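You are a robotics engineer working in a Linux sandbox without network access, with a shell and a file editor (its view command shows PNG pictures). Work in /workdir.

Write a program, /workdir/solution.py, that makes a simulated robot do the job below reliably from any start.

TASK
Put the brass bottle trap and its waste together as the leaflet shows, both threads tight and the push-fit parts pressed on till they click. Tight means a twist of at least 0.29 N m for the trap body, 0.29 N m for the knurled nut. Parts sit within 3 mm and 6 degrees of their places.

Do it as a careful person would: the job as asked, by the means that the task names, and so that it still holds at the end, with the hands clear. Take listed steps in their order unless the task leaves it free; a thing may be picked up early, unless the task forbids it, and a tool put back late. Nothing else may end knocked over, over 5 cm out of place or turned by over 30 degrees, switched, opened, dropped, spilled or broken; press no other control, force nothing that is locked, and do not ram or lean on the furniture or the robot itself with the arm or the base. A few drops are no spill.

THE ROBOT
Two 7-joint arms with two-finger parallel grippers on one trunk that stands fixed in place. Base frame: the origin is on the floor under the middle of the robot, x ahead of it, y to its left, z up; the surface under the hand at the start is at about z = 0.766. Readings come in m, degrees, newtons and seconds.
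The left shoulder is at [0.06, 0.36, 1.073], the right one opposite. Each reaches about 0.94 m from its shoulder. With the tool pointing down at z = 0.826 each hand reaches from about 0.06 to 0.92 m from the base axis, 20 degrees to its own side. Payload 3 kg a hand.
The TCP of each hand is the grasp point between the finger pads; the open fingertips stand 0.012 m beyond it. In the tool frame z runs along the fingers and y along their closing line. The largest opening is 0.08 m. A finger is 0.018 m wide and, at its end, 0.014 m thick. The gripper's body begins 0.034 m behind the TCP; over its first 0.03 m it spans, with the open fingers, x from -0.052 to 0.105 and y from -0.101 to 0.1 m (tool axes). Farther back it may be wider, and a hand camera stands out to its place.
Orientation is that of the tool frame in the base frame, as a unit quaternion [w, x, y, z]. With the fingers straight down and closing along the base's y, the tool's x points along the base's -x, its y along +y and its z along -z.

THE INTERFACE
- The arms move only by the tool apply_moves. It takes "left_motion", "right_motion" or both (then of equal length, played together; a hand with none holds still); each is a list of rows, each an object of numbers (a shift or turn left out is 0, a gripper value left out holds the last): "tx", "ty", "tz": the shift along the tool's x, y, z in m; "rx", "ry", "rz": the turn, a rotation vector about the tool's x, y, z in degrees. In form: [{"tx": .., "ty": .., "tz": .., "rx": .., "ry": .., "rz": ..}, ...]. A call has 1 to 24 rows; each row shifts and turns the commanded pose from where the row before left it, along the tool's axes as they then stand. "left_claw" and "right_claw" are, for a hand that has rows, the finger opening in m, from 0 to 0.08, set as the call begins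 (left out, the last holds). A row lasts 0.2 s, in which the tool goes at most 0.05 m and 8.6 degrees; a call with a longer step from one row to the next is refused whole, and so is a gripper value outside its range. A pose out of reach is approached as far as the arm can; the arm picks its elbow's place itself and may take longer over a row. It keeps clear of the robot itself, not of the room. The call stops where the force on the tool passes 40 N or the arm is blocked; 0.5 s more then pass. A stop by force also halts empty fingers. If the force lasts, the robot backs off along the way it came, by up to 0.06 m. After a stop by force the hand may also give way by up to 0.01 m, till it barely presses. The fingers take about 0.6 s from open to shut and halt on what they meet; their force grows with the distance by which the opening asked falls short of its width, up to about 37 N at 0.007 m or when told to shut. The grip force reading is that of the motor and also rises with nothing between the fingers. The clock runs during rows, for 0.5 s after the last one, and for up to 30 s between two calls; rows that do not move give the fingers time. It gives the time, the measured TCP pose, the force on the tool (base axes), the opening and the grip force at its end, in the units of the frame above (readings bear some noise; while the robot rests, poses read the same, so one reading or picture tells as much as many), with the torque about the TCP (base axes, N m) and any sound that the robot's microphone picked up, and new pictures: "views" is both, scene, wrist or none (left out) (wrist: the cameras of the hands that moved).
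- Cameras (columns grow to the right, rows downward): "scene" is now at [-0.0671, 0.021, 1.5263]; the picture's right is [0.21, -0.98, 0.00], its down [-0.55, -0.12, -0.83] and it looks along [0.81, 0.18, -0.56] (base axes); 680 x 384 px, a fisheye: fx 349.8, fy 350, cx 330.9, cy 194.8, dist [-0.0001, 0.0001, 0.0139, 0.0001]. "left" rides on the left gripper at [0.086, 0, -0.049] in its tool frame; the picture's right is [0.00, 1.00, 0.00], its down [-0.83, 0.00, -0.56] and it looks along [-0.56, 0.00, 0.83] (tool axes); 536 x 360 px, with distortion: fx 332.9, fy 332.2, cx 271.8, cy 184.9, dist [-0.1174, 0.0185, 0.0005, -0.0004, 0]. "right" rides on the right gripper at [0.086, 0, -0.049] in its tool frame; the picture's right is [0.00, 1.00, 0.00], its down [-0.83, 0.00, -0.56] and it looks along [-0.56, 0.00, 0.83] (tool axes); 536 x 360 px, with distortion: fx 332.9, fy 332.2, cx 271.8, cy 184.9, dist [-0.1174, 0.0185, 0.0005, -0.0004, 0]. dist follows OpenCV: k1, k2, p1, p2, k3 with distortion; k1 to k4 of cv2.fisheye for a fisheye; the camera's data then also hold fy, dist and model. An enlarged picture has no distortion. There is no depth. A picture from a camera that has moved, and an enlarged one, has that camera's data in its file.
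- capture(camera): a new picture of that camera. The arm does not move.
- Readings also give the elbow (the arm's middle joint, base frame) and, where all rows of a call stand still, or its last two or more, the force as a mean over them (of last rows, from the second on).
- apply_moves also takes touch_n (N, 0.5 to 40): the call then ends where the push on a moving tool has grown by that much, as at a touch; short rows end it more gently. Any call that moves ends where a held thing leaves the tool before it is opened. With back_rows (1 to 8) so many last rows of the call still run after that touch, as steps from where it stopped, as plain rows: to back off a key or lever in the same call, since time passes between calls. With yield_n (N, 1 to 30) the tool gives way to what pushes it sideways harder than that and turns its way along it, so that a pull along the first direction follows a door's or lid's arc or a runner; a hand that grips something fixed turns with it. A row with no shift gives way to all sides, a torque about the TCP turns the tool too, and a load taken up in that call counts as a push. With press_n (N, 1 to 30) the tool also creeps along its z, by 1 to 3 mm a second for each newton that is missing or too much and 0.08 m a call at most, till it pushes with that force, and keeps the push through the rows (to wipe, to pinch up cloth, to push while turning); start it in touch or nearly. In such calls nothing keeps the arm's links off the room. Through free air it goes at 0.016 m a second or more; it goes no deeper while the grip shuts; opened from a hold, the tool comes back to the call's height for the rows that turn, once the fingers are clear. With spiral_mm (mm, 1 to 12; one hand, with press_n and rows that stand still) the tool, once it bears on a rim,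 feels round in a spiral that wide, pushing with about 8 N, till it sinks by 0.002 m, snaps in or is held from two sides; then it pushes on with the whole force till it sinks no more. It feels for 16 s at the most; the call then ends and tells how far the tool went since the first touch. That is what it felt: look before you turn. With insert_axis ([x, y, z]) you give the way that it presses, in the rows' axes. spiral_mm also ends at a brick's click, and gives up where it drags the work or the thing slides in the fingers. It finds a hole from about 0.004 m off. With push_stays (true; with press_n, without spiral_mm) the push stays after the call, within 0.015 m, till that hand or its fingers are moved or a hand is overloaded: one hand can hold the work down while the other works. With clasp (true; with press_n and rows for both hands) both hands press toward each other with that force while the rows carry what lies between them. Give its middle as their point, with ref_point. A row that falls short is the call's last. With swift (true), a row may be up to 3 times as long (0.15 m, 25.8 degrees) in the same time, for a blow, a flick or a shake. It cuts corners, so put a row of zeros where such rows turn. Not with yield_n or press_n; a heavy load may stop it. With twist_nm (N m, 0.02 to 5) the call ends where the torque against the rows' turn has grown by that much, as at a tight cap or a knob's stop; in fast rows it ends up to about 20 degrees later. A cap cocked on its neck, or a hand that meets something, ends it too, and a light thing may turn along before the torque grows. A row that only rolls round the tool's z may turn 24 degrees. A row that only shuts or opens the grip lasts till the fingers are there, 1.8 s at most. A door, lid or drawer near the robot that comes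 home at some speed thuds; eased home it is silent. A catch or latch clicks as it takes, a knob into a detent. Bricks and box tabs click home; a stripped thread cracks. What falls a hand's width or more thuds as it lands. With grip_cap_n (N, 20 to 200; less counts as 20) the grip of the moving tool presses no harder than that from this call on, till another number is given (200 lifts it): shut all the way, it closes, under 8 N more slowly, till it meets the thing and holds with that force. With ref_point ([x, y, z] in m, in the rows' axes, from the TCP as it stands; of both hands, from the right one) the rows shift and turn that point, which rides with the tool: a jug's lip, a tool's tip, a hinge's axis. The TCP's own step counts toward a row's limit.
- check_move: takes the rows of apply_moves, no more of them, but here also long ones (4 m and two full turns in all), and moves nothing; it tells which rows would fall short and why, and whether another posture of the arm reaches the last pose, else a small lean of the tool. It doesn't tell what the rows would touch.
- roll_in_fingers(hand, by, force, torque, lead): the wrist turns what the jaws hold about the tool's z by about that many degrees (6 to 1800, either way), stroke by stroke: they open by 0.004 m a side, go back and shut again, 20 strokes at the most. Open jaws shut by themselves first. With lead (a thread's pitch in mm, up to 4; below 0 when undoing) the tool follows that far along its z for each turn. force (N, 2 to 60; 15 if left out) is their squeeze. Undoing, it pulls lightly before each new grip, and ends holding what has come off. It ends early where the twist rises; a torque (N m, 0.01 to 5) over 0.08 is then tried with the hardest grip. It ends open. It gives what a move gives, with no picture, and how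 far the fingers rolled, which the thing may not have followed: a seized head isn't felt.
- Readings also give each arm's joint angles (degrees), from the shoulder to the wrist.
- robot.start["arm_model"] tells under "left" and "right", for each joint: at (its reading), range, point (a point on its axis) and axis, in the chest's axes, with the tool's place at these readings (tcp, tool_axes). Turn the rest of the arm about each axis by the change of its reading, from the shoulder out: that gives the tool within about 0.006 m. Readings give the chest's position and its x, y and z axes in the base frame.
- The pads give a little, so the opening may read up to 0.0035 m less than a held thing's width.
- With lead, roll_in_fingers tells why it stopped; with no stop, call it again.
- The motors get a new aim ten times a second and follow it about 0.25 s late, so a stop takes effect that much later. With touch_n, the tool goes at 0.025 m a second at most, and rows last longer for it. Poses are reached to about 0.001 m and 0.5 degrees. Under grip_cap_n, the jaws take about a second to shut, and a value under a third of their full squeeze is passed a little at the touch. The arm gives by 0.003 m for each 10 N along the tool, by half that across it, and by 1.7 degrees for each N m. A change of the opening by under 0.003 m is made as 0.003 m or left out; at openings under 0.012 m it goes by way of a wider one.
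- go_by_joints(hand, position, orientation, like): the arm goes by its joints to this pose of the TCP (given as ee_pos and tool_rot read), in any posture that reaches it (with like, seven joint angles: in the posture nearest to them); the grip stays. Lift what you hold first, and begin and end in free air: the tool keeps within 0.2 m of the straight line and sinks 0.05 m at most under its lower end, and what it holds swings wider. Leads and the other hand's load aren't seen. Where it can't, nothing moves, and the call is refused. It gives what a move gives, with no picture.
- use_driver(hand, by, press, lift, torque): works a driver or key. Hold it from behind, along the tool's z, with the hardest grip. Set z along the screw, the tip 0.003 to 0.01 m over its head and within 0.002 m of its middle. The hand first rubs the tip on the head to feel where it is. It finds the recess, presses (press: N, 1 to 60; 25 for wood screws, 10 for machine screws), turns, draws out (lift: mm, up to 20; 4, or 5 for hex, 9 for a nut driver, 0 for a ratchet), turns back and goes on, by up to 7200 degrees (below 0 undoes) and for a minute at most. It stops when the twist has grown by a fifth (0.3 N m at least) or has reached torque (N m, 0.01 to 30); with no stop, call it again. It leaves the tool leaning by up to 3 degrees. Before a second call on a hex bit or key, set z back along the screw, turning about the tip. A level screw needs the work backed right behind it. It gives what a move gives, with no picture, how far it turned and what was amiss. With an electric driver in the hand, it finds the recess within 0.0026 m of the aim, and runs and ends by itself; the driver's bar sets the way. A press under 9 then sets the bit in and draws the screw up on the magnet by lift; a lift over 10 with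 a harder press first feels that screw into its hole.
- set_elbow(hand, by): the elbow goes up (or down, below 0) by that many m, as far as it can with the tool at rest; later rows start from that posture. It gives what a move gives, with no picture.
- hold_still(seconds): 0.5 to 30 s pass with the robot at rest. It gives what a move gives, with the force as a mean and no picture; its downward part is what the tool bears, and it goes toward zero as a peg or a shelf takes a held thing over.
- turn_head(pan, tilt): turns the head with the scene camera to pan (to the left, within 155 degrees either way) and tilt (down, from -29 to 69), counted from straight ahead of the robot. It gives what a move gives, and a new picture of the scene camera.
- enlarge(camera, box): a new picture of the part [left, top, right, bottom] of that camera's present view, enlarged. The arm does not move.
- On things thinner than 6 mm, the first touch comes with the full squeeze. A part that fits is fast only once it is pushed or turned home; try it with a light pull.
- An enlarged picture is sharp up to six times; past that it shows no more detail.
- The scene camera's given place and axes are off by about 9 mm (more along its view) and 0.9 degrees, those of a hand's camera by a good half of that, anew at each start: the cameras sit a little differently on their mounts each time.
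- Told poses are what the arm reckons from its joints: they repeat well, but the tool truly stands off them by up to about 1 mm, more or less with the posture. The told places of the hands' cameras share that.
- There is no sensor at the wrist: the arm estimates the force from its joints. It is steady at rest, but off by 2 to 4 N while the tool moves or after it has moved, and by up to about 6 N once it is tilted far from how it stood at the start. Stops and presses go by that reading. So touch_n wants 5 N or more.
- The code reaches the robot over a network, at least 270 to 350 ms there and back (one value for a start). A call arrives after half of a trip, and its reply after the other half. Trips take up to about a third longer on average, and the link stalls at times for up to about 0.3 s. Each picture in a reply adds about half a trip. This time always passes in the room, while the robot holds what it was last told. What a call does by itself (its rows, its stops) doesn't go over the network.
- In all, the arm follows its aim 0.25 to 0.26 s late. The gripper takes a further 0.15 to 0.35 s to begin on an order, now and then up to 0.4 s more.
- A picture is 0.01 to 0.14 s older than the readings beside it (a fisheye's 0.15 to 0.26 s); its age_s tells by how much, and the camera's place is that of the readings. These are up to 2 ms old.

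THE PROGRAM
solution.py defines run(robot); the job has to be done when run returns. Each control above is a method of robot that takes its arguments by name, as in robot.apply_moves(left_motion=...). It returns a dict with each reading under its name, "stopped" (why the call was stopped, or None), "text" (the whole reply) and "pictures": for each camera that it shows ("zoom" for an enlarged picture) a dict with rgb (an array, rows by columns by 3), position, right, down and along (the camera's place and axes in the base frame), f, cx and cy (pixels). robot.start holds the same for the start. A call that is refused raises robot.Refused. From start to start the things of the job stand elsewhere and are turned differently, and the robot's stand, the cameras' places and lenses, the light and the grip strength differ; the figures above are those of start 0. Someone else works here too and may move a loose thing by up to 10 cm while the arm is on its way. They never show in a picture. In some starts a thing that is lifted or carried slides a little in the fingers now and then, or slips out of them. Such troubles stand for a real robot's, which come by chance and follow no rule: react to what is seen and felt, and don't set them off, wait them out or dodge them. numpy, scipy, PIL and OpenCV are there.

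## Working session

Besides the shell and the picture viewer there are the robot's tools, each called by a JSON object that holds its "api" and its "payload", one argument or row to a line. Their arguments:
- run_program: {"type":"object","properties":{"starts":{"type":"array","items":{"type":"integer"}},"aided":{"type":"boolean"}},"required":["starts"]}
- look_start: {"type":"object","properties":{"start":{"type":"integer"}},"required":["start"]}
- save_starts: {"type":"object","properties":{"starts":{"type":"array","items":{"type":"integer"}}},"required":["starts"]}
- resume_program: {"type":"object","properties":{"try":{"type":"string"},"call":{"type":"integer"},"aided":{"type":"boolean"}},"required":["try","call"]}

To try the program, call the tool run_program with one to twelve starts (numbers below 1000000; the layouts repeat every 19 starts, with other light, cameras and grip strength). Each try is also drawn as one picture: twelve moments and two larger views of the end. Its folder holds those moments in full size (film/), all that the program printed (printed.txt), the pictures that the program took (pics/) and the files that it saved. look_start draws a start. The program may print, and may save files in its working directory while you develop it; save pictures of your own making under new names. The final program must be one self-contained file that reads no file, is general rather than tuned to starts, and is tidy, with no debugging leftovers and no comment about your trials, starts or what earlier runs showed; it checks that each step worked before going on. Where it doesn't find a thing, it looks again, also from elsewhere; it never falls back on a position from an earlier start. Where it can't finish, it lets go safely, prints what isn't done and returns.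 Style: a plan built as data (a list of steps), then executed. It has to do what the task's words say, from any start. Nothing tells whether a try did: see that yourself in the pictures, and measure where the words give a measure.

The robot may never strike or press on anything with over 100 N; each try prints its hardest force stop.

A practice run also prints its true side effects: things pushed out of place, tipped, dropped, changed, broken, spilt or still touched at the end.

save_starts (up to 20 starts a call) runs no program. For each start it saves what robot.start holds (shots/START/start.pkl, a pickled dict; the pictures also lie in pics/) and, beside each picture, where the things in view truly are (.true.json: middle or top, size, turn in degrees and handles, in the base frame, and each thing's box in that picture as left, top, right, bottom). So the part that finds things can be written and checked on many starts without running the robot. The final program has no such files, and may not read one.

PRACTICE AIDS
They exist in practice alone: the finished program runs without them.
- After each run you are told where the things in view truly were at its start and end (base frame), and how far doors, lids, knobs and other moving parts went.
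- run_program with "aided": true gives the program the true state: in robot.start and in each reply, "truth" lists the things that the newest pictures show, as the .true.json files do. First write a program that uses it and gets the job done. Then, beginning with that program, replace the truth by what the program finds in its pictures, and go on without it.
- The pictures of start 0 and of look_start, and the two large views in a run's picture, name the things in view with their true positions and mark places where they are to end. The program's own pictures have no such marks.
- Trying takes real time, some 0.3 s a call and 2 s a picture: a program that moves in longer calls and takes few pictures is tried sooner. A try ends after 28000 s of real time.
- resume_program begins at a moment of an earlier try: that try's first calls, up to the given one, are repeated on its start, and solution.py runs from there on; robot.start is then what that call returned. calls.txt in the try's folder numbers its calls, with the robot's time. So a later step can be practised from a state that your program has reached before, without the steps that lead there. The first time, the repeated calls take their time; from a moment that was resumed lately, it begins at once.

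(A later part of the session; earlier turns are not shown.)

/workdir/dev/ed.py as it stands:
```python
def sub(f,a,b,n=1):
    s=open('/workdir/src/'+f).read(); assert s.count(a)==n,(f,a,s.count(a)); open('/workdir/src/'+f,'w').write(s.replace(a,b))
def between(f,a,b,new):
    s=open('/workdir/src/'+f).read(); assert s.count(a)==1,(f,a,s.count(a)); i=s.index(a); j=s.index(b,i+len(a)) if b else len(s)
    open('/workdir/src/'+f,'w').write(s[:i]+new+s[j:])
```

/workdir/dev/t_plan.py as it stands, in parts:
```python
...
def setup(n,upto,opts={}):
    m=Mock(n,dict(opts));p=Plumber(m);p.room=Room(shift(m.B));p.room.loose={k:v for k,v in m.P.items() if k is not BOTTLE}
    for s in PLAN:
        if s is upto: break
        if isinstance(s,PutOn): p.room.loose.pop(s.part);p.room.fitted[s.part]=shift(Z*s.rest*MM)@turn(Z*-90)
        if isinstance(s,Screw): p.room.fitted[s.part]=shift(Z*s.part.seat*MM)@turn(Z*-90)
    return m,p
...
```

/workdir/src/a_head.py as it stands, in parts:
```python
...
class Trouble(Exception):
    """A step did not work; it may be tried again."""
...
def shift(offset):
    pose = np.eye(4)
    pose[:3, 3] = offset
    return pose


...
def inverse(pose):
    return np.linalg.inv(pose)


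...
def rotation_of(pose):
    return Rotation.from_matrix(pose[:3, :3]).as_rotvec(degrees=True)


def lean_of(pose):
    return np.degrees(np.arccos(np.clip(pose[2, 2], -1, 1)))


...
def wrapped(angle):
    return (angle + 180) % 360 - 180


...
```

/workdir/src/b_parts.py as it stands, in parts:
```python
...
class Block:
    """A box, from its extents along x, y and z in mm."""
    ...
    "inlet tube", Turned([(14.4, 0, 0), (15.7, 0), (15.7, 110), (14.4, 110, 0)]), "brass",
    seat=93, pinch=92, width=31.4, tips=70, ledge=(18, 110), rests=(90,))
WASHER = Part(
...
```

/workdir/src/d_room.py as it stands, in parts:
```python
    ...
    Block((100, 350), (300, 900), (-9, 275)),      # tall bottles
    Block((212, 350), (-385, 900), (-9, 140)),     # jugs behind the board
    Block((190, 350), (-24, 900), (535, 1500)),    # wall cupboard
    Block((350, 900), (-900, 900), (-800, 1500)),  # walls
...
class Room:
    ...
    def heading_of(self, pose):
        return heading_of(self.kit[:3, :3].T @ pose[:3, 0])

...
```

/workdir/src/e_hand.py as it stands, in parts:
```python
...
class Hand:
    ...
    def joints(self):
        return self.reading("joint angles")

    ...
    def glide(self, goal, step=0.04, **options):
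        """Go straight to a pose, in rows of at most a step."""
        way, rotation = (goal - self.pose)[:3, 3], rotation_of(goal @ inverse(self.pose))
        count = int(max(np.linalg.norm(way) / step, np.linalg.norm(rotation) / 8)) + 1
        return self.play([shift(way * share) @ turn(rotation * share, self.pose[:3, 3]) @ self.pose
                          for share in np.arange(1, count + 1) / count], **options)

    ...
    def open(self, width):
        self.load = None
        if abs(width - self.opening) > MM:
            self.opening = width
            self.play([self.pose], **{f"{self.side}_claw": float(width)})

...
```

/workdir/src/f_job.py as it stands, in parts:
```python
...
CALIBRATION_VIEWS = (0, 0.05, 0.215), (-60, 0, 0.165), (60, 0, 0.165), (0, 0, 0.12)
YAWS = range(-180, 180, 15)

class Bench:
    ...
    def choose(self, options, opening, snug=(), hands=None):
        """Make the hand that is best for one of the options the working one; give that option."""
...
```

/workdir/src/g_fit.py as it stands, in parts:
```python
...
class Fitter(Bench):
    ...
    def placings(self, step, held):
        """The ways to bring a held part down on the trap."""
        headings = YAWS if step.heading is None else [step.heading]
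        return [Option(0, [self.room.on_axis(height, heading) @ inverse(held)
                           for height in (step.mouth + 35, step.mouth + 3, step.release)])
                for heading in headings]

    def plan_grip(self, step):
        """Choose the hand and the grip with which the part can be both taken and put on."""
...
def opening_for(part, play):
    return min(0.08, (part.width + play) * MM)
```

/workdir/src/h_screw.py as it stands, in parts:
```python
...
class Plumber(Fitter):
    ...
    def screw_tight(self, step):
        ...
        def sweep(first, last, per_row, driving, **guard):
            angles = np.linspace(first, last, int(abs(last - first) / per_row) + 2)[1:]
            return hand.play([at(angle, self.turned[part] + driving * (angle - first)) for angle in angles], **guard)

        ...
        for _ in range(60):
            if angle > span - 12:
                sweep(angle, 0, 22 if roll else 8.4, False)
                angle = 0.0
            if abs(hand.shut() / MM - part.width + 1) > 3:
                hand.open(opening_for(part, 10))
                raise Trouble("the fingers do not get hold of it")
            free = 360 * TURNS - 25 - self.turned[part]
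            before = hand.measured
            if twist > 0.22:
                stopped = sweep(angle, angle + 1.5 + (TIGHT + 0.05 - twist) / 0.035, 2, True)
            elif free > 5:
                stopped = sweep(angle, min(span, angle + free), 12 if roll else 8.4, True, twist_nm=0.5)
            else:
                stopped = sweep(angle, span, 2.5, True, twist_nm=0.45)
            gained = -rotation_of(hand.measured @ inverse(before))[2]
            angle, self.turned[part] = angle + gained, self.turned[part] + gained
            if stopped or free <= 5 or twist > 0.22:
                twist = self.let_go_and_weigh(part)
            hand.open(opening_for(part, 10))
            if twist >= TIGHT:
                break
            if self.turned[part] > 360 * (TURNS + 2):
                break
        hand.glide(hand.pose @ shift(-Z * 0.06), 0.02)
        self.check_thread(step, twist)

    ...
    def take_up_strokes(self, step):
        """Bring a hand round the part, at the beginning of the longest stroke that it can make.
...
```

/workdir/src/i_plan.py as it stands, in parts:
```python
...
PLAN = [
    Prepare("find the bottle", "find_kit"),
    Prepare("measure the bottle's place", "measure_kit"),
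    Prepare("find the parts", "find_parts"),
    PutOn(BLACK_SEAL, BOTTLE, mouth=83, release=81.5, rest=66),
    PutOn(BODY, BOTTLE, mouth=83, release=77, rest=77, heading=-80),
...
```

View /workdir/pics/s.png

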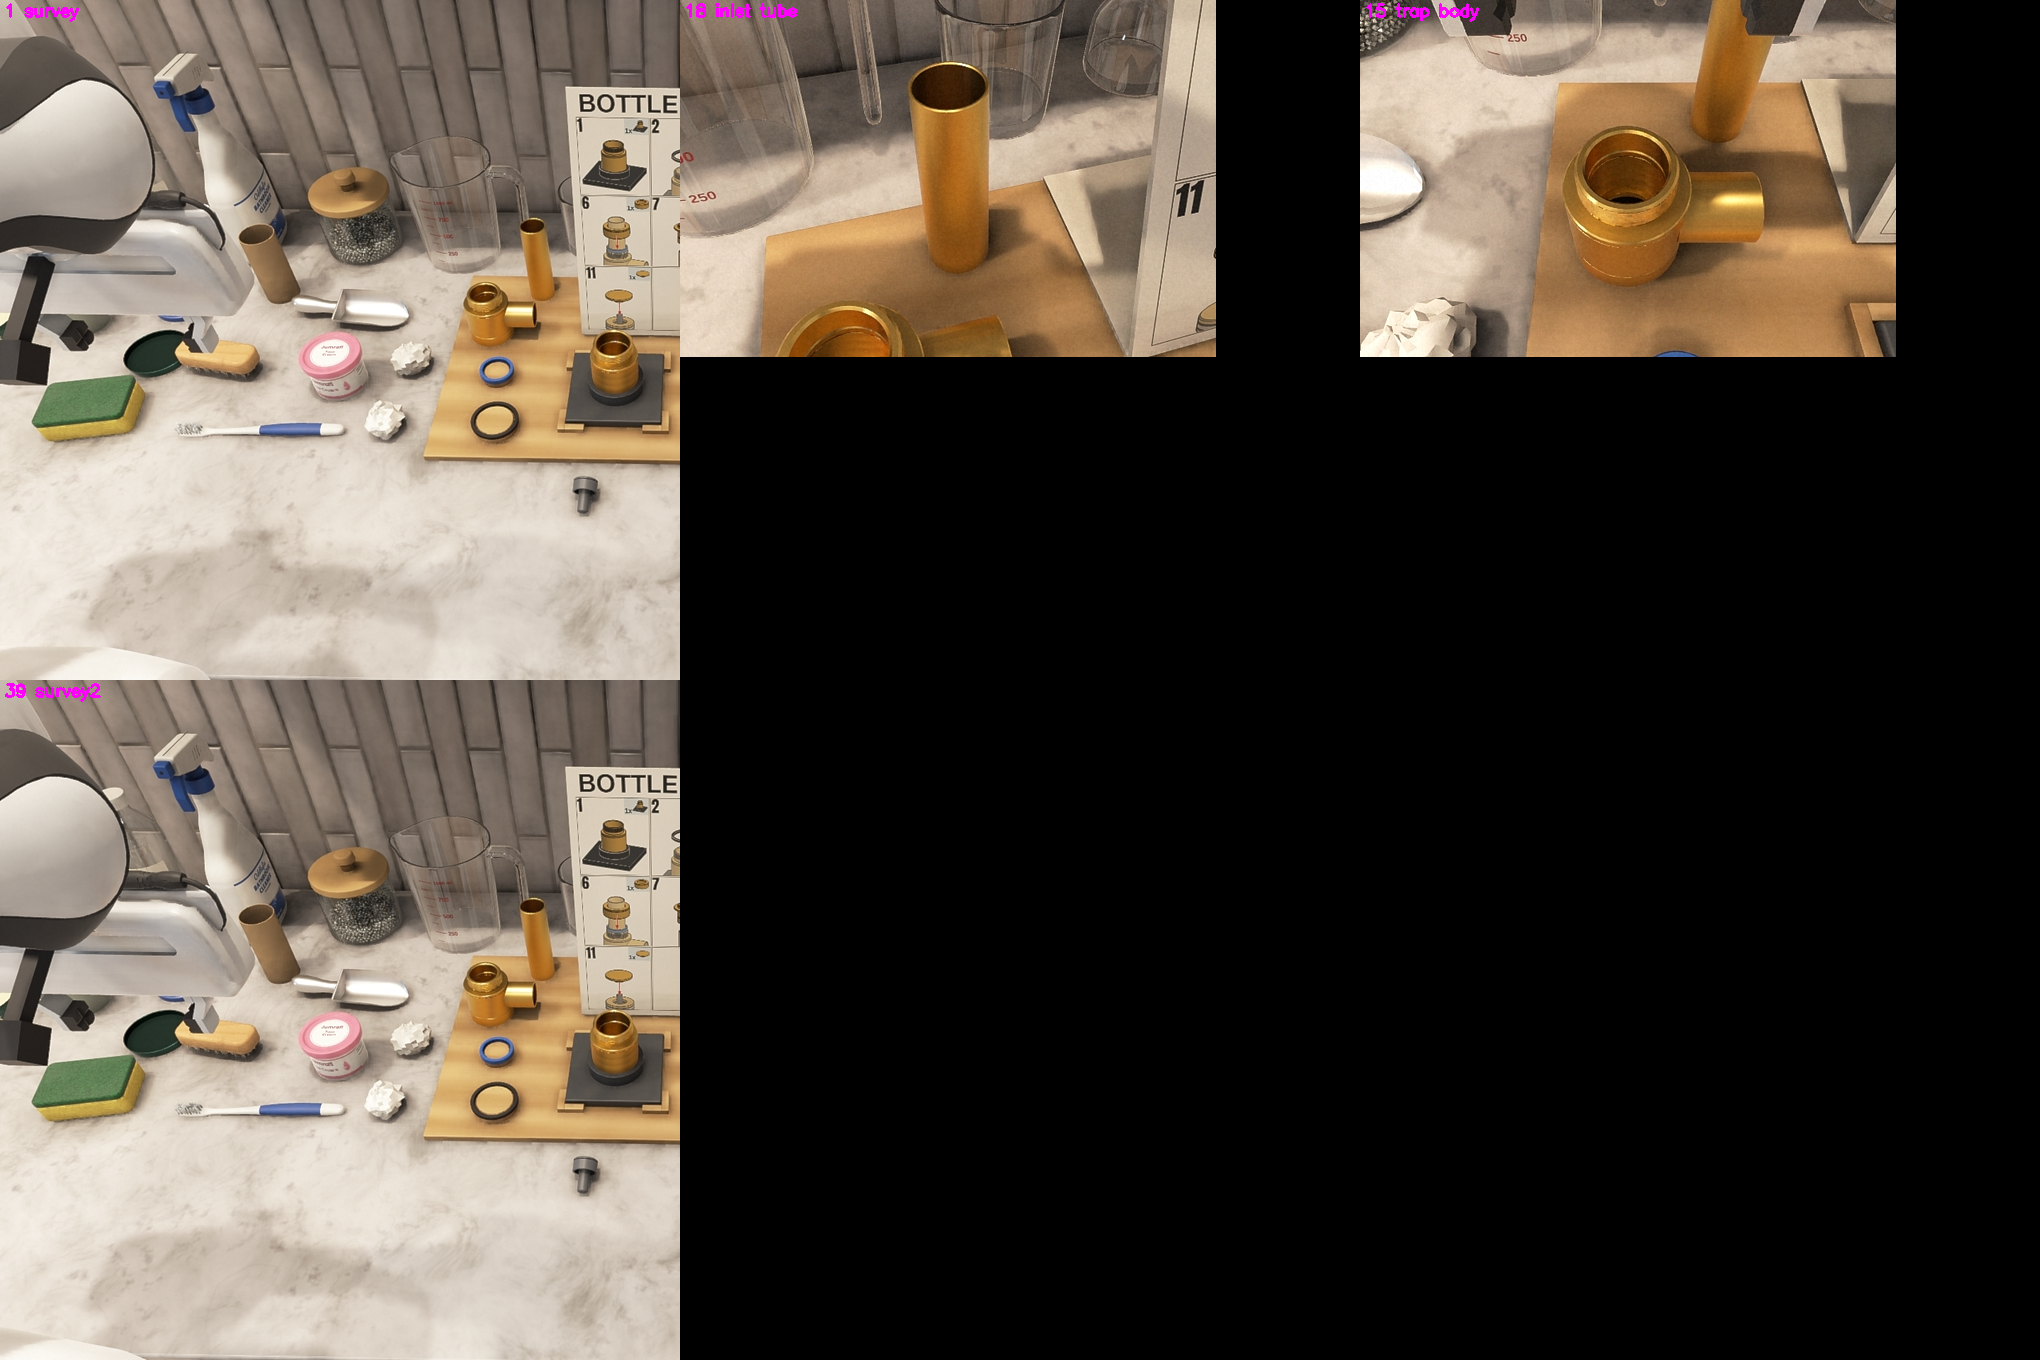

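```bash
cd /workdir/dev; python3 - <<'E'
from ed import *
sub('d_room.py','''    Block((212, 350), (-385, 900), (-9, 140)),     # jugs behind the board
''','''    Block((210, 350), (205, 900), (-9, 140)),      # measuring jug
    Block((232, 350), (-385, 900), (-9, 140)),     # glasses behind the board
''')
sub('b_parts.py','seat=93, pinch=92,','seat=93, pinch=100,')
sub('f_job.py','YAWS = range(-180, 180, 15)','YAWS = range(-180, 180, 10)')
sub('h_screw.py','''            before = hand.measured
''','')
sub('h_screw.py','''            gained = -rotation_of(hand.measured @ inverse(before))[2]
            angle, self.turned[part] = angle + gained, self.turned[part] + gained
''','''            reached = span / 2 + wrapped(-room.heading_of(hand.measured @ inverse(tool)) - span / 2)
            angle, self.turned[part] = reached, self.turned[part] + reached - angle
''')
sub('h_screw.py','''        hand.glide(hand.pose @ shift(-Z * 0.06), 0.02)
        self.check''','''        if not roll:
            sweep(angle, 0, 8.4, False)
        hand.glide(hand.pose @ shift(-Z * 0.05), 0.02)
        self.check''')
E
cat > t_plan2.py <<'E'
exec(open('/workdir/dev/t_plan.py').read().split("if __name__=='__main__':\n  step")[0])
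for n in map(int,args):
  print('start',n)
  for step in PLAN:
    m,p=setup(n,step);t0=time.time()
    try:
      if isinstance(step,PutOn):
        tk,grip=p.plan_grip(step);T=tk.path[2]
        pl=p.choose(p.placings(step,inverse(grip)),opening_for(step.part,10),p.room.fitted,[p.hand]);U=pl.path[2]
        print('  %-13s %-5s cost %.2f yaw %4.0f lean %2.0f'%(step.part.name,p.hand.side,tk.cost,heading_of(T[:3,1])-90,180-lean_of(T)),tk.joints.round(),'| place %.2f yaw %4.0f lean %2.0f'%(pl.cost,heading_of(U[:3,1])-90,180-lean_of(U)),pl.joints.round(),'%.0fs'%(time.time()-t0),flush=True)
      elif isinstance(step,Screw):
        p.turned[step.part]=0
        def stop(o):
            T=o.path[1];print('  screw %-5s cost %.2f yaw %4.0f lean %2.0f span %.0f'%(p.hand.side,o.cost,heading_of(T[:3,1])-90,180-lean_of(T),6*-rotation_of(o.path[2] @ inverse(o.path[1]))[2]),o.joints.round());raise Trouble('')
        p.travel=stop;p.take_up_strokes(step)
    except Trouble as e:
      if str(e): print('  ',step.words,e)
E
cd ..; src/build.sh; cd dev; (timeout 570 python3 t_plan2.py 0 1 2 3 7 > /tmp/o1 2>&1 & timeout 570 python3 t_plan2.py 5 6 8 9 > /tmp/o2 2>&1; wait); cat /tmp/o1 /tmp/o2
```

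```text
1555 solution.py
start 0
  black seal    left  cost 0.09 yaw  -40 lean  0 [ 15.   7.   0. 144.  -0.  30. -25.] | place 0.03 yaw  -40 lean  0 [ 22.  16.   5. 123.  -2.  41. -12.] 3s
  trap body     left  cost 0.26 yaw  -30 lean  0 [ 19.  24. -14. 109.   8.  47. -28.] | place 0.03 yaw  -20 lean  0 [ 21.  12.   3. 120.  -1.  48.   5.] 5s
  screw left  cost 1.68 yaw   30 lean  0 span 180 [ 25.  11.  -1. 120.   0.  49.  54.]
  inlet tube    left  cost 5.37 yaw -200 lean 45 [ 12.  24.   3. 112. 115.   3.  61.] | place 0.05 yaw -100 lean 45 [ 15.  19.  25. 102. -45.  90. -47.] 10s
  blue washer   left  cost 0.45 yaw -250 lean 15 [ 31.  17. -25. 131.  41.  32.  84.] | place 0.28 yaw  -50 lean 15 [ 22.  15.   5. 104.  -7.  76. -21.] 8s
  knurled nut   right cost 1.16 yaw   10 lean  0 [ 31.  29.  -3. 109.   3.  42.  16.] | place 0.22 yaw   70 lean  0 [ 33.  33.  13.  80.  -8.  67. -23.] 8s
  screw left  cost 3.39 yaw  -80 lean 62 span 100 [ 32.  50.  14.  69. -44. 116. -33.]
  waste body    right cost 0.57 yaw   60 lean  0 [ 28.  21.  10. 117.  -5.  41. -19.] | place 0.05 yaw   70 lean  0 [ 28.  33.  20.  76. -11.  73. -21.] 12s
  white seal    right cost 0.05 yaw   80 lean  0 [ 13.  20.  15. 125.  -8.  37. -46.] | place 0.05 yaw   50 lean  0 [33. 32. 12. 74. -6. 74. -6.] 10s
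  flange        left  cost 0.08 yaw -120 lean  0 [ 36.  44.  16.  84. -14.  53. -64.] | place 0.10 yaw  -40 lean  0 [ 20.   5.   4. 114.  -0.  62. -16.] 6s
  hair catcher  right cost 2.15 yaw  -20 lean 15 [  1.  48.  38.  84. -17.  66.  59.] | place 0.10 yaw -220 lean 15 [ 23.  34.  34.  74. -34.  80. -81.] 13s
  dome          left  cost 0.14 yaw  -10 lean  0 [48. 53. -9. 68.  8. 60. 29.] | place 0.09 yaw  -40 lean  0 [ 20.   4.   4. 112.  -0.  65. -16.] 5s
start 1
  black seal    left  cost 0.08 yaw  -40 lean  0 [ 18.   9.   3. 141.  -1.  31. -19.] | place 0.03 yaw  -50 lean  0 [ 24.  19.   7. 119.  -3.  42. -17.] 4s
  trap body     left  cost 0.26 yaw  -30 lean  0 [ 31.  26. -22. 107.  13.  49. -27.] | place 0.02 yaw  -20 lean  0 [ 19.  16.  10. 116.  -4.  49.  11.] 5s
  screw left  cost 1.68 yaw   20 lean  0 span 180 [ 24.  15.   4. 115.  -1.  50.  50.]
  inlet tube    left  cost 5.21 yaw  -20 lean 45 [  47.   28.  -29.  113.  113.   10. -103.] | place 0.12 yaw -110 lean 45 [   5.   12.   13.  112.   47.   67. -116.] 9s
  blue washer   left  cost 0.49 yaw -250 lean 15 [ 34.  18. -22. 130.  40.  31.  89.] | place 0.28 yaw  -60 lean 15 [ 24.  18.   7.  99. -10.  77. -25.] 9s
  knurled nut   right cost 1.12 yaw   10 lean  0 [ 30.  26.  -7. 114.   5.  40.  10.] | place 0.20 yaw   60 lean  0 [ 25.  27.  18.  91.  -9.  63. -15.] 9s
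  screw left  cost 3.39 yaw  -80 lean 62 span 100 [ 38.  60.  12.  51. -45. 123. -36.]
  waste body    right cost 0.58 yaw   60 lean  0 [ 25.  17.   8. 124.  -4.  39. -24.] | place 0.02 yaw   60 lean  0 [ 19.  26.  26.  87. -12.  69. -13.] 11s
  white seal    right cost 0.06 yaw   80 lean  0 [ 11.  17.  13. 129.  -6.  35. -52.] | place 0.02 yaw   50 lean  0 [24. 26. 17. 85. -8. 70. -8.] 8s
  flange        left  cost 0.13 yaw -120 lean  0 [ 43.  51.  12.  70. -10.  59. -64.] | place 0.11 yaw  -50 lean  0 [  2.  10.  28. 109.  -5.  63. -18.] 9s
  hair catcher  right cost 2.34 yaw -182 lean 18 [  6.  32.  50. 124. -66.  43. -74.] | place 0.30 yaw -250 lean 90 [  -2.   31.   28.  101.   81.   79. -128.] 6s
  dome          right cost 0.05 yaw   10 lean  0 [ 17.  22.  -2. 121.   1.  37.   5.] | place 0.11 yaw   60 lean  0 [ 19.  25.  26.  84. -11.  73. -14.] 6s
start 2
  black seal    left  cost 0.09 yaw  -40 lean  0 [ 15.   7.   0. 144.  -0.  30. -25.] | place 0.03 yaw  -40 lean  0 [ 22.  16.   5. 123.  -2.  40. -12.] 4s
  trap body     left  cost 0.26 yaw  -20 lean  0 [ 20.  24. -15. 109.   8.  47. -19.] | place 0.03 yaw  -10 lean  0 [ 22.  12.   2. 120.  -1.  48.  15.] 6s
  screw left  cost 1.68 yaw   30 lean  0 span 180 [ 25.  11.  -1. 120.   0.  49.  54.]
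   put the inlet tube on the trap body there is no way to grip it
  blue washer   left  cost 0.45 yaw -250 lean 15 [ 31.  17. -25. 131.  41.  32.  83.] | place 0.28 yaw  -50 lean 15 [ 22.  15.   5. 104.  -7.  76. -21.] 8s
  knurled nut   right cost 1.16 yaw   10 lean  0 [ 31.  29.  -3. 109.   3.  42.  16.] | place 0.22 yaw   70 lean  0 [ 33.  33.  13.  80.  -8.  67. -23.] 8s
  screw left  cost 3.39 yaw  -80 lean 62 span 100 [ 32.  50.  14.  69. -44. 116. -33.]
  waste body    right cost 0.57 yaw   60 lean  0 [ 28.  21.  10. 117.  -5.  41. -19.] | place 0.05 yaw   70 lean  0 [ 28.  33.  20.  76. -11.  73. -21.] 11s
  white seal    right cost 0.05 yaw   80 lean  0 [ 13.  20.  15. 125.  -8.  37. -46.] | place 0.05 yaw   50 lean  0 [33. 32. 12. 74. -6. 74. -6.] 9s
  flange        left  cost 0.08 yaw -120 lean  0 [ 36.  44.  16.  85. -14.  53. -64.] | place 0.10 yaw  -40 lean  0 [ 20.   5.   4. 114.  -0.  62. -16.] 6s
  hair catcher  right cost 2.16 yaw  -20 lean 15 [  1.  48.  38.  84. -17.  66.  59.] | place 0.10 yaw -220 lean 15 [ 23.  34.  34.  74. -34.  80. -81.] 13s
  dome          left  cost 0.14 yaw  -10 lean  0 [48. 53. -9. 68.  8. 60. 29.] | place 0.09 yaw  -40 lean  0 [ 20.   4.   4. 112.  -0.  65. -16.] 6s
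start 3
  black seal    left  cost 0.06 yaw  -50 lean  0 [ 18.  14.  12. 133.  -5.  33. -16.] | place 0.02 yaw  -60 lean  0 [ 29.  27.  10. 106.  -6.  47. -18.] 4s
  trap body     left  cost 0.59 yaw  -10 lean  0 [ 44.  32. -28. 100.  18.  52.  -2.] | place 0.05 yaw    0 lean  0 [ 26.  24.  11. 102.  -6.  54.  40.] 10s
  screw left  cost 1.68 yaw   10 lean  0 span 180 [ 27.  24.  10. 102.  -5.  55.  50.]
  inlet tube    left  cost 4.85 yaw  -20 lean 45 [ 41.  32. -12. 103. 111.  -3. -99.] | place 0.11 yaw -110 lean 45 [  11.   18.   17.  105.   47.   61. -108.] 9s
  blue washer   left  cost 0.80 yaw   30 lean  0 [ 35.  24. -11. 117.   7.  39.  49.] | place 0.21 yaw  -60 lean  0 [ 22.  21.  17.  99.  -7.  62. -20.] 14s
  knurled nut   right cost 1.16 yaw   10 lean  0 [ 16.  22.  -2. 121.   1.  37.   4.] | place 0.18 yaw   60 lean  0 [ 19.  16.  15. 107.  -5.  58. -24.] 9s
  screw right cost 3.40 yaw -180 lean 62 span 100 [  20.   11.   22.  134. -116.   43.  -39.]
  waste body    right cost 0.60 yaw   60 lean  0 [ 19.  11.   5. 134.  -2.  36. -35.] | place 0.01 yaw   50 lean  0 [  8.  15.  27. 103.  -7.  64. -13.] 12s
  white seal    right cost 0.09 yaw   80 lean  0 [  5.  12.   8. 136.  -3.  32. -65.] | place 0.00 yaw   60 lean  0 [ 18.  15.  14. 100.  -4.  65. -27.] 8s
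  flange        right cost 0.09 yaw   20 lean  0 [  9.   8.  -6. 143.   2.  29. -18.] | place 0.10 yaw   50 lean  0 [  8.  14.  27. 102.  -7.  65. -13.] 9s
  hair catcher  right cost 2.25 yaw  -20 lean 15 [-23.  42.  48. 101. -23.  63.  53.] | place 0.03 yaw   60 lean 15 [ 22.  22.  16.  85. -12.  88. -21.] 12s
  dome          right cost 0.05 yaw   10 lean  0 [ 11.  20.  -5. 125.   3.  35.  -6.] | place 0.09 yaw   50 lean  0 [  8.  13.  27. 100.  -7.  68. -13.] 5s
start 7
  black seal    left  cost 0.07 yaw  -40 lean  0 [ 21.  11.   5. 137.  -2.  32. -13.] | place 0.02 yaw  -60 lean  0 [ 20.  23.  16. 114.  -9.  44. -20.] 4s
  trap body     left  cost 0.43 yaw  -30 lean  0 [ 37.  29. -24. 104.  15.  50. -24.] | place 0.03 yaw  -20 lean  0 [ 22.  20.  12. 110.  -5.  51.  16.] 6s
  screw left  cost 1.68 yaw   20 lean  0 span 180 [ 25.  19.   9. 109.  -3.  52.  55.]
  inlet tube    right cost 4.69 yaw -200 lean 45 [ 56.  55. -18.  66. -37.  48. -90.] | place 0.08 yaw -220 lean 45 [ 12.  24.  42. 101. -64.  76. -63.] 11s
  blue washer   left  cost 0.80 yaw   30 lean  0 [ 32.  22. -12. 121.   7.  38.  44.] | place 0.21 yaw  -60 lean  0 [ 19.  15.  15. 106.  -4.  60. -24.] 13s
  knurled nut   right cost 1.16 yaw   10 lean  0 [ 20.  24.  -0. 118.   0.  38.   9.] | place 0.19 yaw   60 lean  0 [ 22.  21.  17.  99.  -7.  60. -19.] 10s
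  screw left  cost 3.47 yaw  -90 lean 62 span 100 [ 41.  64.  19.  46. -54. 123. -41.]
  waste body    right cost 0.59 yaw   60 lean  0 [ 22.  14.   7. 129.  -3.  37. -29.] | place 0.01 yaw   60 lean  0 [ 13.  20.  27.  96. -10.  66. -18.] 11s
  white seal    right cost 0.07 yaw   80 lean  0 [  8.  14.  10. 133.  -4.  33. -58.] | place 0.01 yaw   60 lean  0 [ 21.  21.  16.  93.  -6.  67. -22.] 8s
  flange        right cost 0.09 yaw   30 lean  0 [ 12.   9.  -2. 141.   1.  30. -21.] | place 0.11 yaw   60 lean  0 [ 13.  20.  27.  95. -10.  67. -18.] 11s
  hair catcher  right cost 2.16 yaw  -20 lean 15 [-18.  45.  48.  96. -24.  64.  57.] | place 0.05 yaw -260 lean 15 [ 16.  25.  31.  84. -25.  84. -50.] 12s
  dome          right cost 0.05 yaw   10 lean  0 [ 14.  21.  -3. 123.   2.  36.  -1.] | place 0.10 yaw   60 lean  0 [ 13.  19.  27.  93.  -9.  70. -18.] 5s
start 5
  black seal    left  cost 0.04 yaw  -40 lean  0 [ 19.  23.   3. 118.  -2.  39. -17.] | place 0.03 yaw  -60 lean  0 [ 24.  36.   7.  91.  -5.  53. -27.] 4s
  trap body     left  cost 0.33 yaw  -30 lean  0 [ 35.  49. -31.  74.  26.  64. -29.] | place 0.04 yaw  -20 lean  0 [26. 34.  3. 86. -2. 60.  9.] 5s
  screw left  cost 1.69 yaw   30 lean  0 span 180 [ 37.  34. -11.  85.   7.  61.  54.]
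  inlet tube    left  cost 4.41 yaw  -20 lean 45 [ 14.  39.   7.  99.  42.  -5. -45.] | place 0.10 yaw  -90 lean 45 [  6.  24.  17.  98.  47.  51. -97.] 8s
  blue washer   left  cost 0.79 yaw   30 lean  0 [ 27.  35. -11.  98.   9.  47.  41.] | place 0.23 yaw  -50 lean  0 [ 23.  31.   6.  81.  -4.  68. -20.] 10s
  knurled nut   right cost 1.16 yaw   10 lean  0 [18. 38. -2. 94.  1. 48.  6.] | place 0.23 yaw   50 lean  0 [ 26.  37.   8.  74.  -5.  70. -16.] 8s
  screw left  cost 4.19 yaw -110 lean 62 span 80 [ 37.  61.  20.  53. -69. 106. -54.]
  waste body    right cost 0.57 yaw   60 lean  0 [ 20.  26.   5. 109.  -3.  45. -34.] | place 0.06 yaw   50 lean  0 [ 26.  36.   8.  69.  -5.  75. -16.] 14s
  white seal    right cost 0.05 yaw   80 lean  0 [  4.  27.  12. 112.  -8.  42. -59.] | place 0.07 yaw   20 lean  0 [27. 35.  4. 70. -2. 75. 11.] 8s
  flange        right cost 0.04 yaw   30 lean  0 [ 11.  22.  -3. 121.   2.  37. -23.] | place 0.16 yaw   50 lean  0 [ 27.  36.   8.  68.  -5.  77. -16.] 11s
  hair catcher  right cost 2.44 yaw  -20 lean 15 [ -7.  62.  47.  63. -30.  80.  52.] | place 0.11 yaw -220 lean 15 [ 26.  33.  14.  72. -23.  74. -97.] 13s
  dome          right cost 0.04 yaw   10 lean  0 [ 12.  35.  -4. 100.   3.  46.  -3.] | place 0.16 yaw   50 lean  0 [ 27.  36.   8.  65.  -5.  80. -16.] 5s
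start 6
  black seal    left  cost 0.04 yaw  -40 lean  0 [ 13.  19.  -1. 124.   0.  37. -28.] | place 0.02 yaw  -50 lean  0 [ 19.  29.   4. 103.  -2.  48. -26.] 4s
  trap body     left  cost 0.29 yaw  -30 lean  0 [ 15.  41. -13.  81.  10.  59. -29.] | place 0.02 yaw  -20 lean  0 [20. 27.  1. 98. -1. 55.  1.] 6s
  screw left  cost 1.67 yaw   40 lean  0 span 180 [ 32.  27. -13.  98.   7.  56.  57.]
  inlet tube    left  cost 4.61 yaw  -20 lean 45 [-10.  38.  24. 106.  28.  -6. -45.] | place 0.11 yaw  -90 lean 45 [  -0.   19.   13.  104.   49.   58. -105.] 9s
  blue washer   left  cost 0.44 yaw -250 lean 15 [ 25.  31. -23. 109.  39.  41.  86.] | place 0.31 yaw  -80 lean 15 [ 20.  28.   5.  84. -15.  77. -51.] 9s
  knurled nut   right cost 1.18 yaw   10 lean  0 [29. 44. -6. 83.  5. 53. 11.] | place 0.38 yaw   60 lean  0 [ 37.  58.   3.  37.  -3.  85. -21.] 9s
  screw left  cost 4.01 yaw  -90 lean 62 span 80 [ 41.  62.  -5.  48. -44. 109. -53.]
  waste body    right cost 0.77 yaw   60 lean 15 [ 19.  28.  12. 113.   4.  27. -35.] | place 0.07 yaw   50 lean 15 [ 34.  38.   4.  69.   1.  58. -13.] 16s
  white seal    left  cost 0.08 yaw  -50 lean  0 [ 44.  44.  -5.  83.   4.  54. -12.] | place 0.01 yaw  -50 lean  0 [ 19.  19.   4.  94.  -1.  67. -27.] 4s
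  flange        left  cost 0.20 yaw  -20 lean  0 [43. 60. -0. 54.  0. 66. 23.] | place 0.10 yaw  -40 lean  0 [ 18.  21.   3.  91.  -1.  68. -19.] 9s
  hair catcher  right cost 2.63 yaw   50 lean 30 [ 11.  37.  19. 108.  11.  10. -37.] | place 0.05 yaw   50 lean 30 [ 31.  30.   7.  85.   5.  37. -17.] 15s
  dome          right cost 0.26 yaw   20 lean 15 [ 22.  31.  -5. 112.   7.  23.  -8.] | place 0.07 yaw   50 lean 15 [ 35.  38.   3.  65.   2.  62. -13.] 9s
start 8
  black seal    left  cost 0.06 yaw  -40 lean  0 [ 17.  15.   2. 131.  -1.  34. -21.] | place 0.02 yaw  -50 lean  0 [ 23.  25.   6. 109.  -4.  46. -19.] 4s
  trap body     left  cost 0.27 yaw  -30 lean  0 [ 26.  34. -19.  94.  13.  54. -28.] | place 0.02 yaw  -20 lean  0 [ 24.  22.   3. 105.  -2.  53.   7.] 5s
  screw left  cost 1.67 yaw   30 lean  0 span 180 [ 33.  22.  -7. 105.   3.  54.  54.]
  inlet tube    left  cost 4.65 yaw  -20 lean 45 [ 45.  35. -30. 105. 102.  12. -91.] | place 0.11 yaw -100 lean 45 [   3.   16.   14.  107.   48.   61. -109.] 9s
  blue washer   left  cost 0.47 yaw -250 lean 15 [ 34.  25. -24. 120.  41.  36.  89.] | place 0.29 yaw  -80 lean 15 [ 23.  24.   8.  91. -15.  76. -44.] 9s
  knurled nut   right cost 1.15 yaw   10 lean  0 [ 22.  33.   0. 103.  -0.  45.  12.] | place 0.22 yaw   60 lean  0 [ 29.  34.  10.  78.  -6.  68. -20.] 9s
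  screw left  cost 3.99 yaw -100 lean 62 span 80 [ 41.  50.   6.  69. -51. 104. -46.]
  waste body    right cost 0.57 yaw   60 lean  0 [ 24.  23.   7. 114.  -4.  43. -27.] | place 0.05 yaw   60 lean  0 [ 29.  33.  11.  74.  -6.  73. -20.] 11s
  white seal    right cost 0.05 yaw   80 lean  0 [  8.  23.  13. 119.  -8.  39. -53.] | place 0.05 yaw   30 lean  0 [30. 32.  7. 74. -4. 74.  7.] 9s
  flange        left  cost 0.21 yaw -120 lean  0 [ 43.  61.  10.  53. -10.  67. -68.] | place 0.10 yaw  -50 lean  0 [ 21.  16.   6.  98.  -2.  66. -22.] 11s
  hair catcher  right cost 2.19 yaw  -20 lean 15 [ -5.  55.  43.  76. -24.  72.  57.] | place 0.09 yaw -220 lean 15 [ 29.  31.  16.  75. -24.  75. -91.] 13s
  dome          right cost 0.04 yaw   10 lean  0 [ 16.  29.  -2. 110.   2.  42.   3.] | place 0.14 yaw   60 lean  0 [ 30.  33.  11.  70.  -6.  78. -20.] 5s
start 9
  black seal    left  cost 0.04 yaw  -40 lean  0 [ 16.  21.   1. 121.  -1.  38. -23.] | place 0.02 yaw  -50 lean  0 [ 22.  32.   5.  97.  -3.  50. -22.] 4s
  trap body     left  cost 0.30 yaw  -30 lean  0 [ 23.  43. -18.  78.  14.  60. -28.] | place 0.03 yaw  -20 lean  0 [23. 30.  2. 93. -1. 57.  5.] 5s
  screw left  cost 1.68 yaw   30 lean  0 span 180 [32. 30. -9. 92.  5. 58. 52.]
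  inlet tube    left  cost 4.63 yaw  -20 lean 45 [ -1.  38.  17. 105.  20.  -7. -33.] | place 0.10 yaw  -90 lean 45 [   3.   21.   15.  101.   48.   54. -102.] 9s
  blue washer   left  cost 0.46 yaw -250 lean 15 [ 40.  35. -34. 108.  48.  45.  86.] | place 0.32 yaw -100 lean 15 [ 22.  30.   8.  83. -19.  74. -64.] 9s
  knurled nut   right cost 1.17 yaw   10 lean  0 [21. 41. -1. 89.  1. 50. 10.] | place 0.27 yaw   60 lean  0 [ 34.  44.   1.  61.  -1.  75. -25.] 8s
  screw left  cost 4.01 yaw -100 lean 62 span 80 [ 44.  61.  -3.  52. -48. 105. -55.]
  waste body    right cost 0.57 yaw   60 lean  0 [ 23.  30.   6. 104.  -4.  47. -29.] | place 0.11 yaw   60 lean  0 [ 35.  44.   1.  55.  -0.  81. -25.] 12s
  white seal    left  cost 0.26 yaw  -50 lean  0 [ 47.  51.  -7.  70.   6.  60. -10.] | place 0.01 yaw  -60 lean  0 [ 21.  22.   6.  89.  -3.  68. -32.] 8s
  flange        right cost 0.04 yaw   30 lean  0 [ 14.  23.  -1. 119.   1.  38. -18.] | place 0.21 yaw   60 lean  0 [ 35.  44.   0.  53.  -0.  82. -25.] 14s
  hair catcher  right cost 2.37 yaw  -20 lean 15 [  1.  66.  45.  53. -30.  83.  54.] | place 0.15 yaw -210 lean 15 [  33.   38.    9.   63.  -20.   75. -106.] 13s
  dome          right cost 0.04 yaw   10 lean  0 [15. 36. -3. 97.  2. 47.  2.] | place 0.22 yaw   60 lean  0 [ 35.  45.   0.  48.  -0.  86. -25.] 6s
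```

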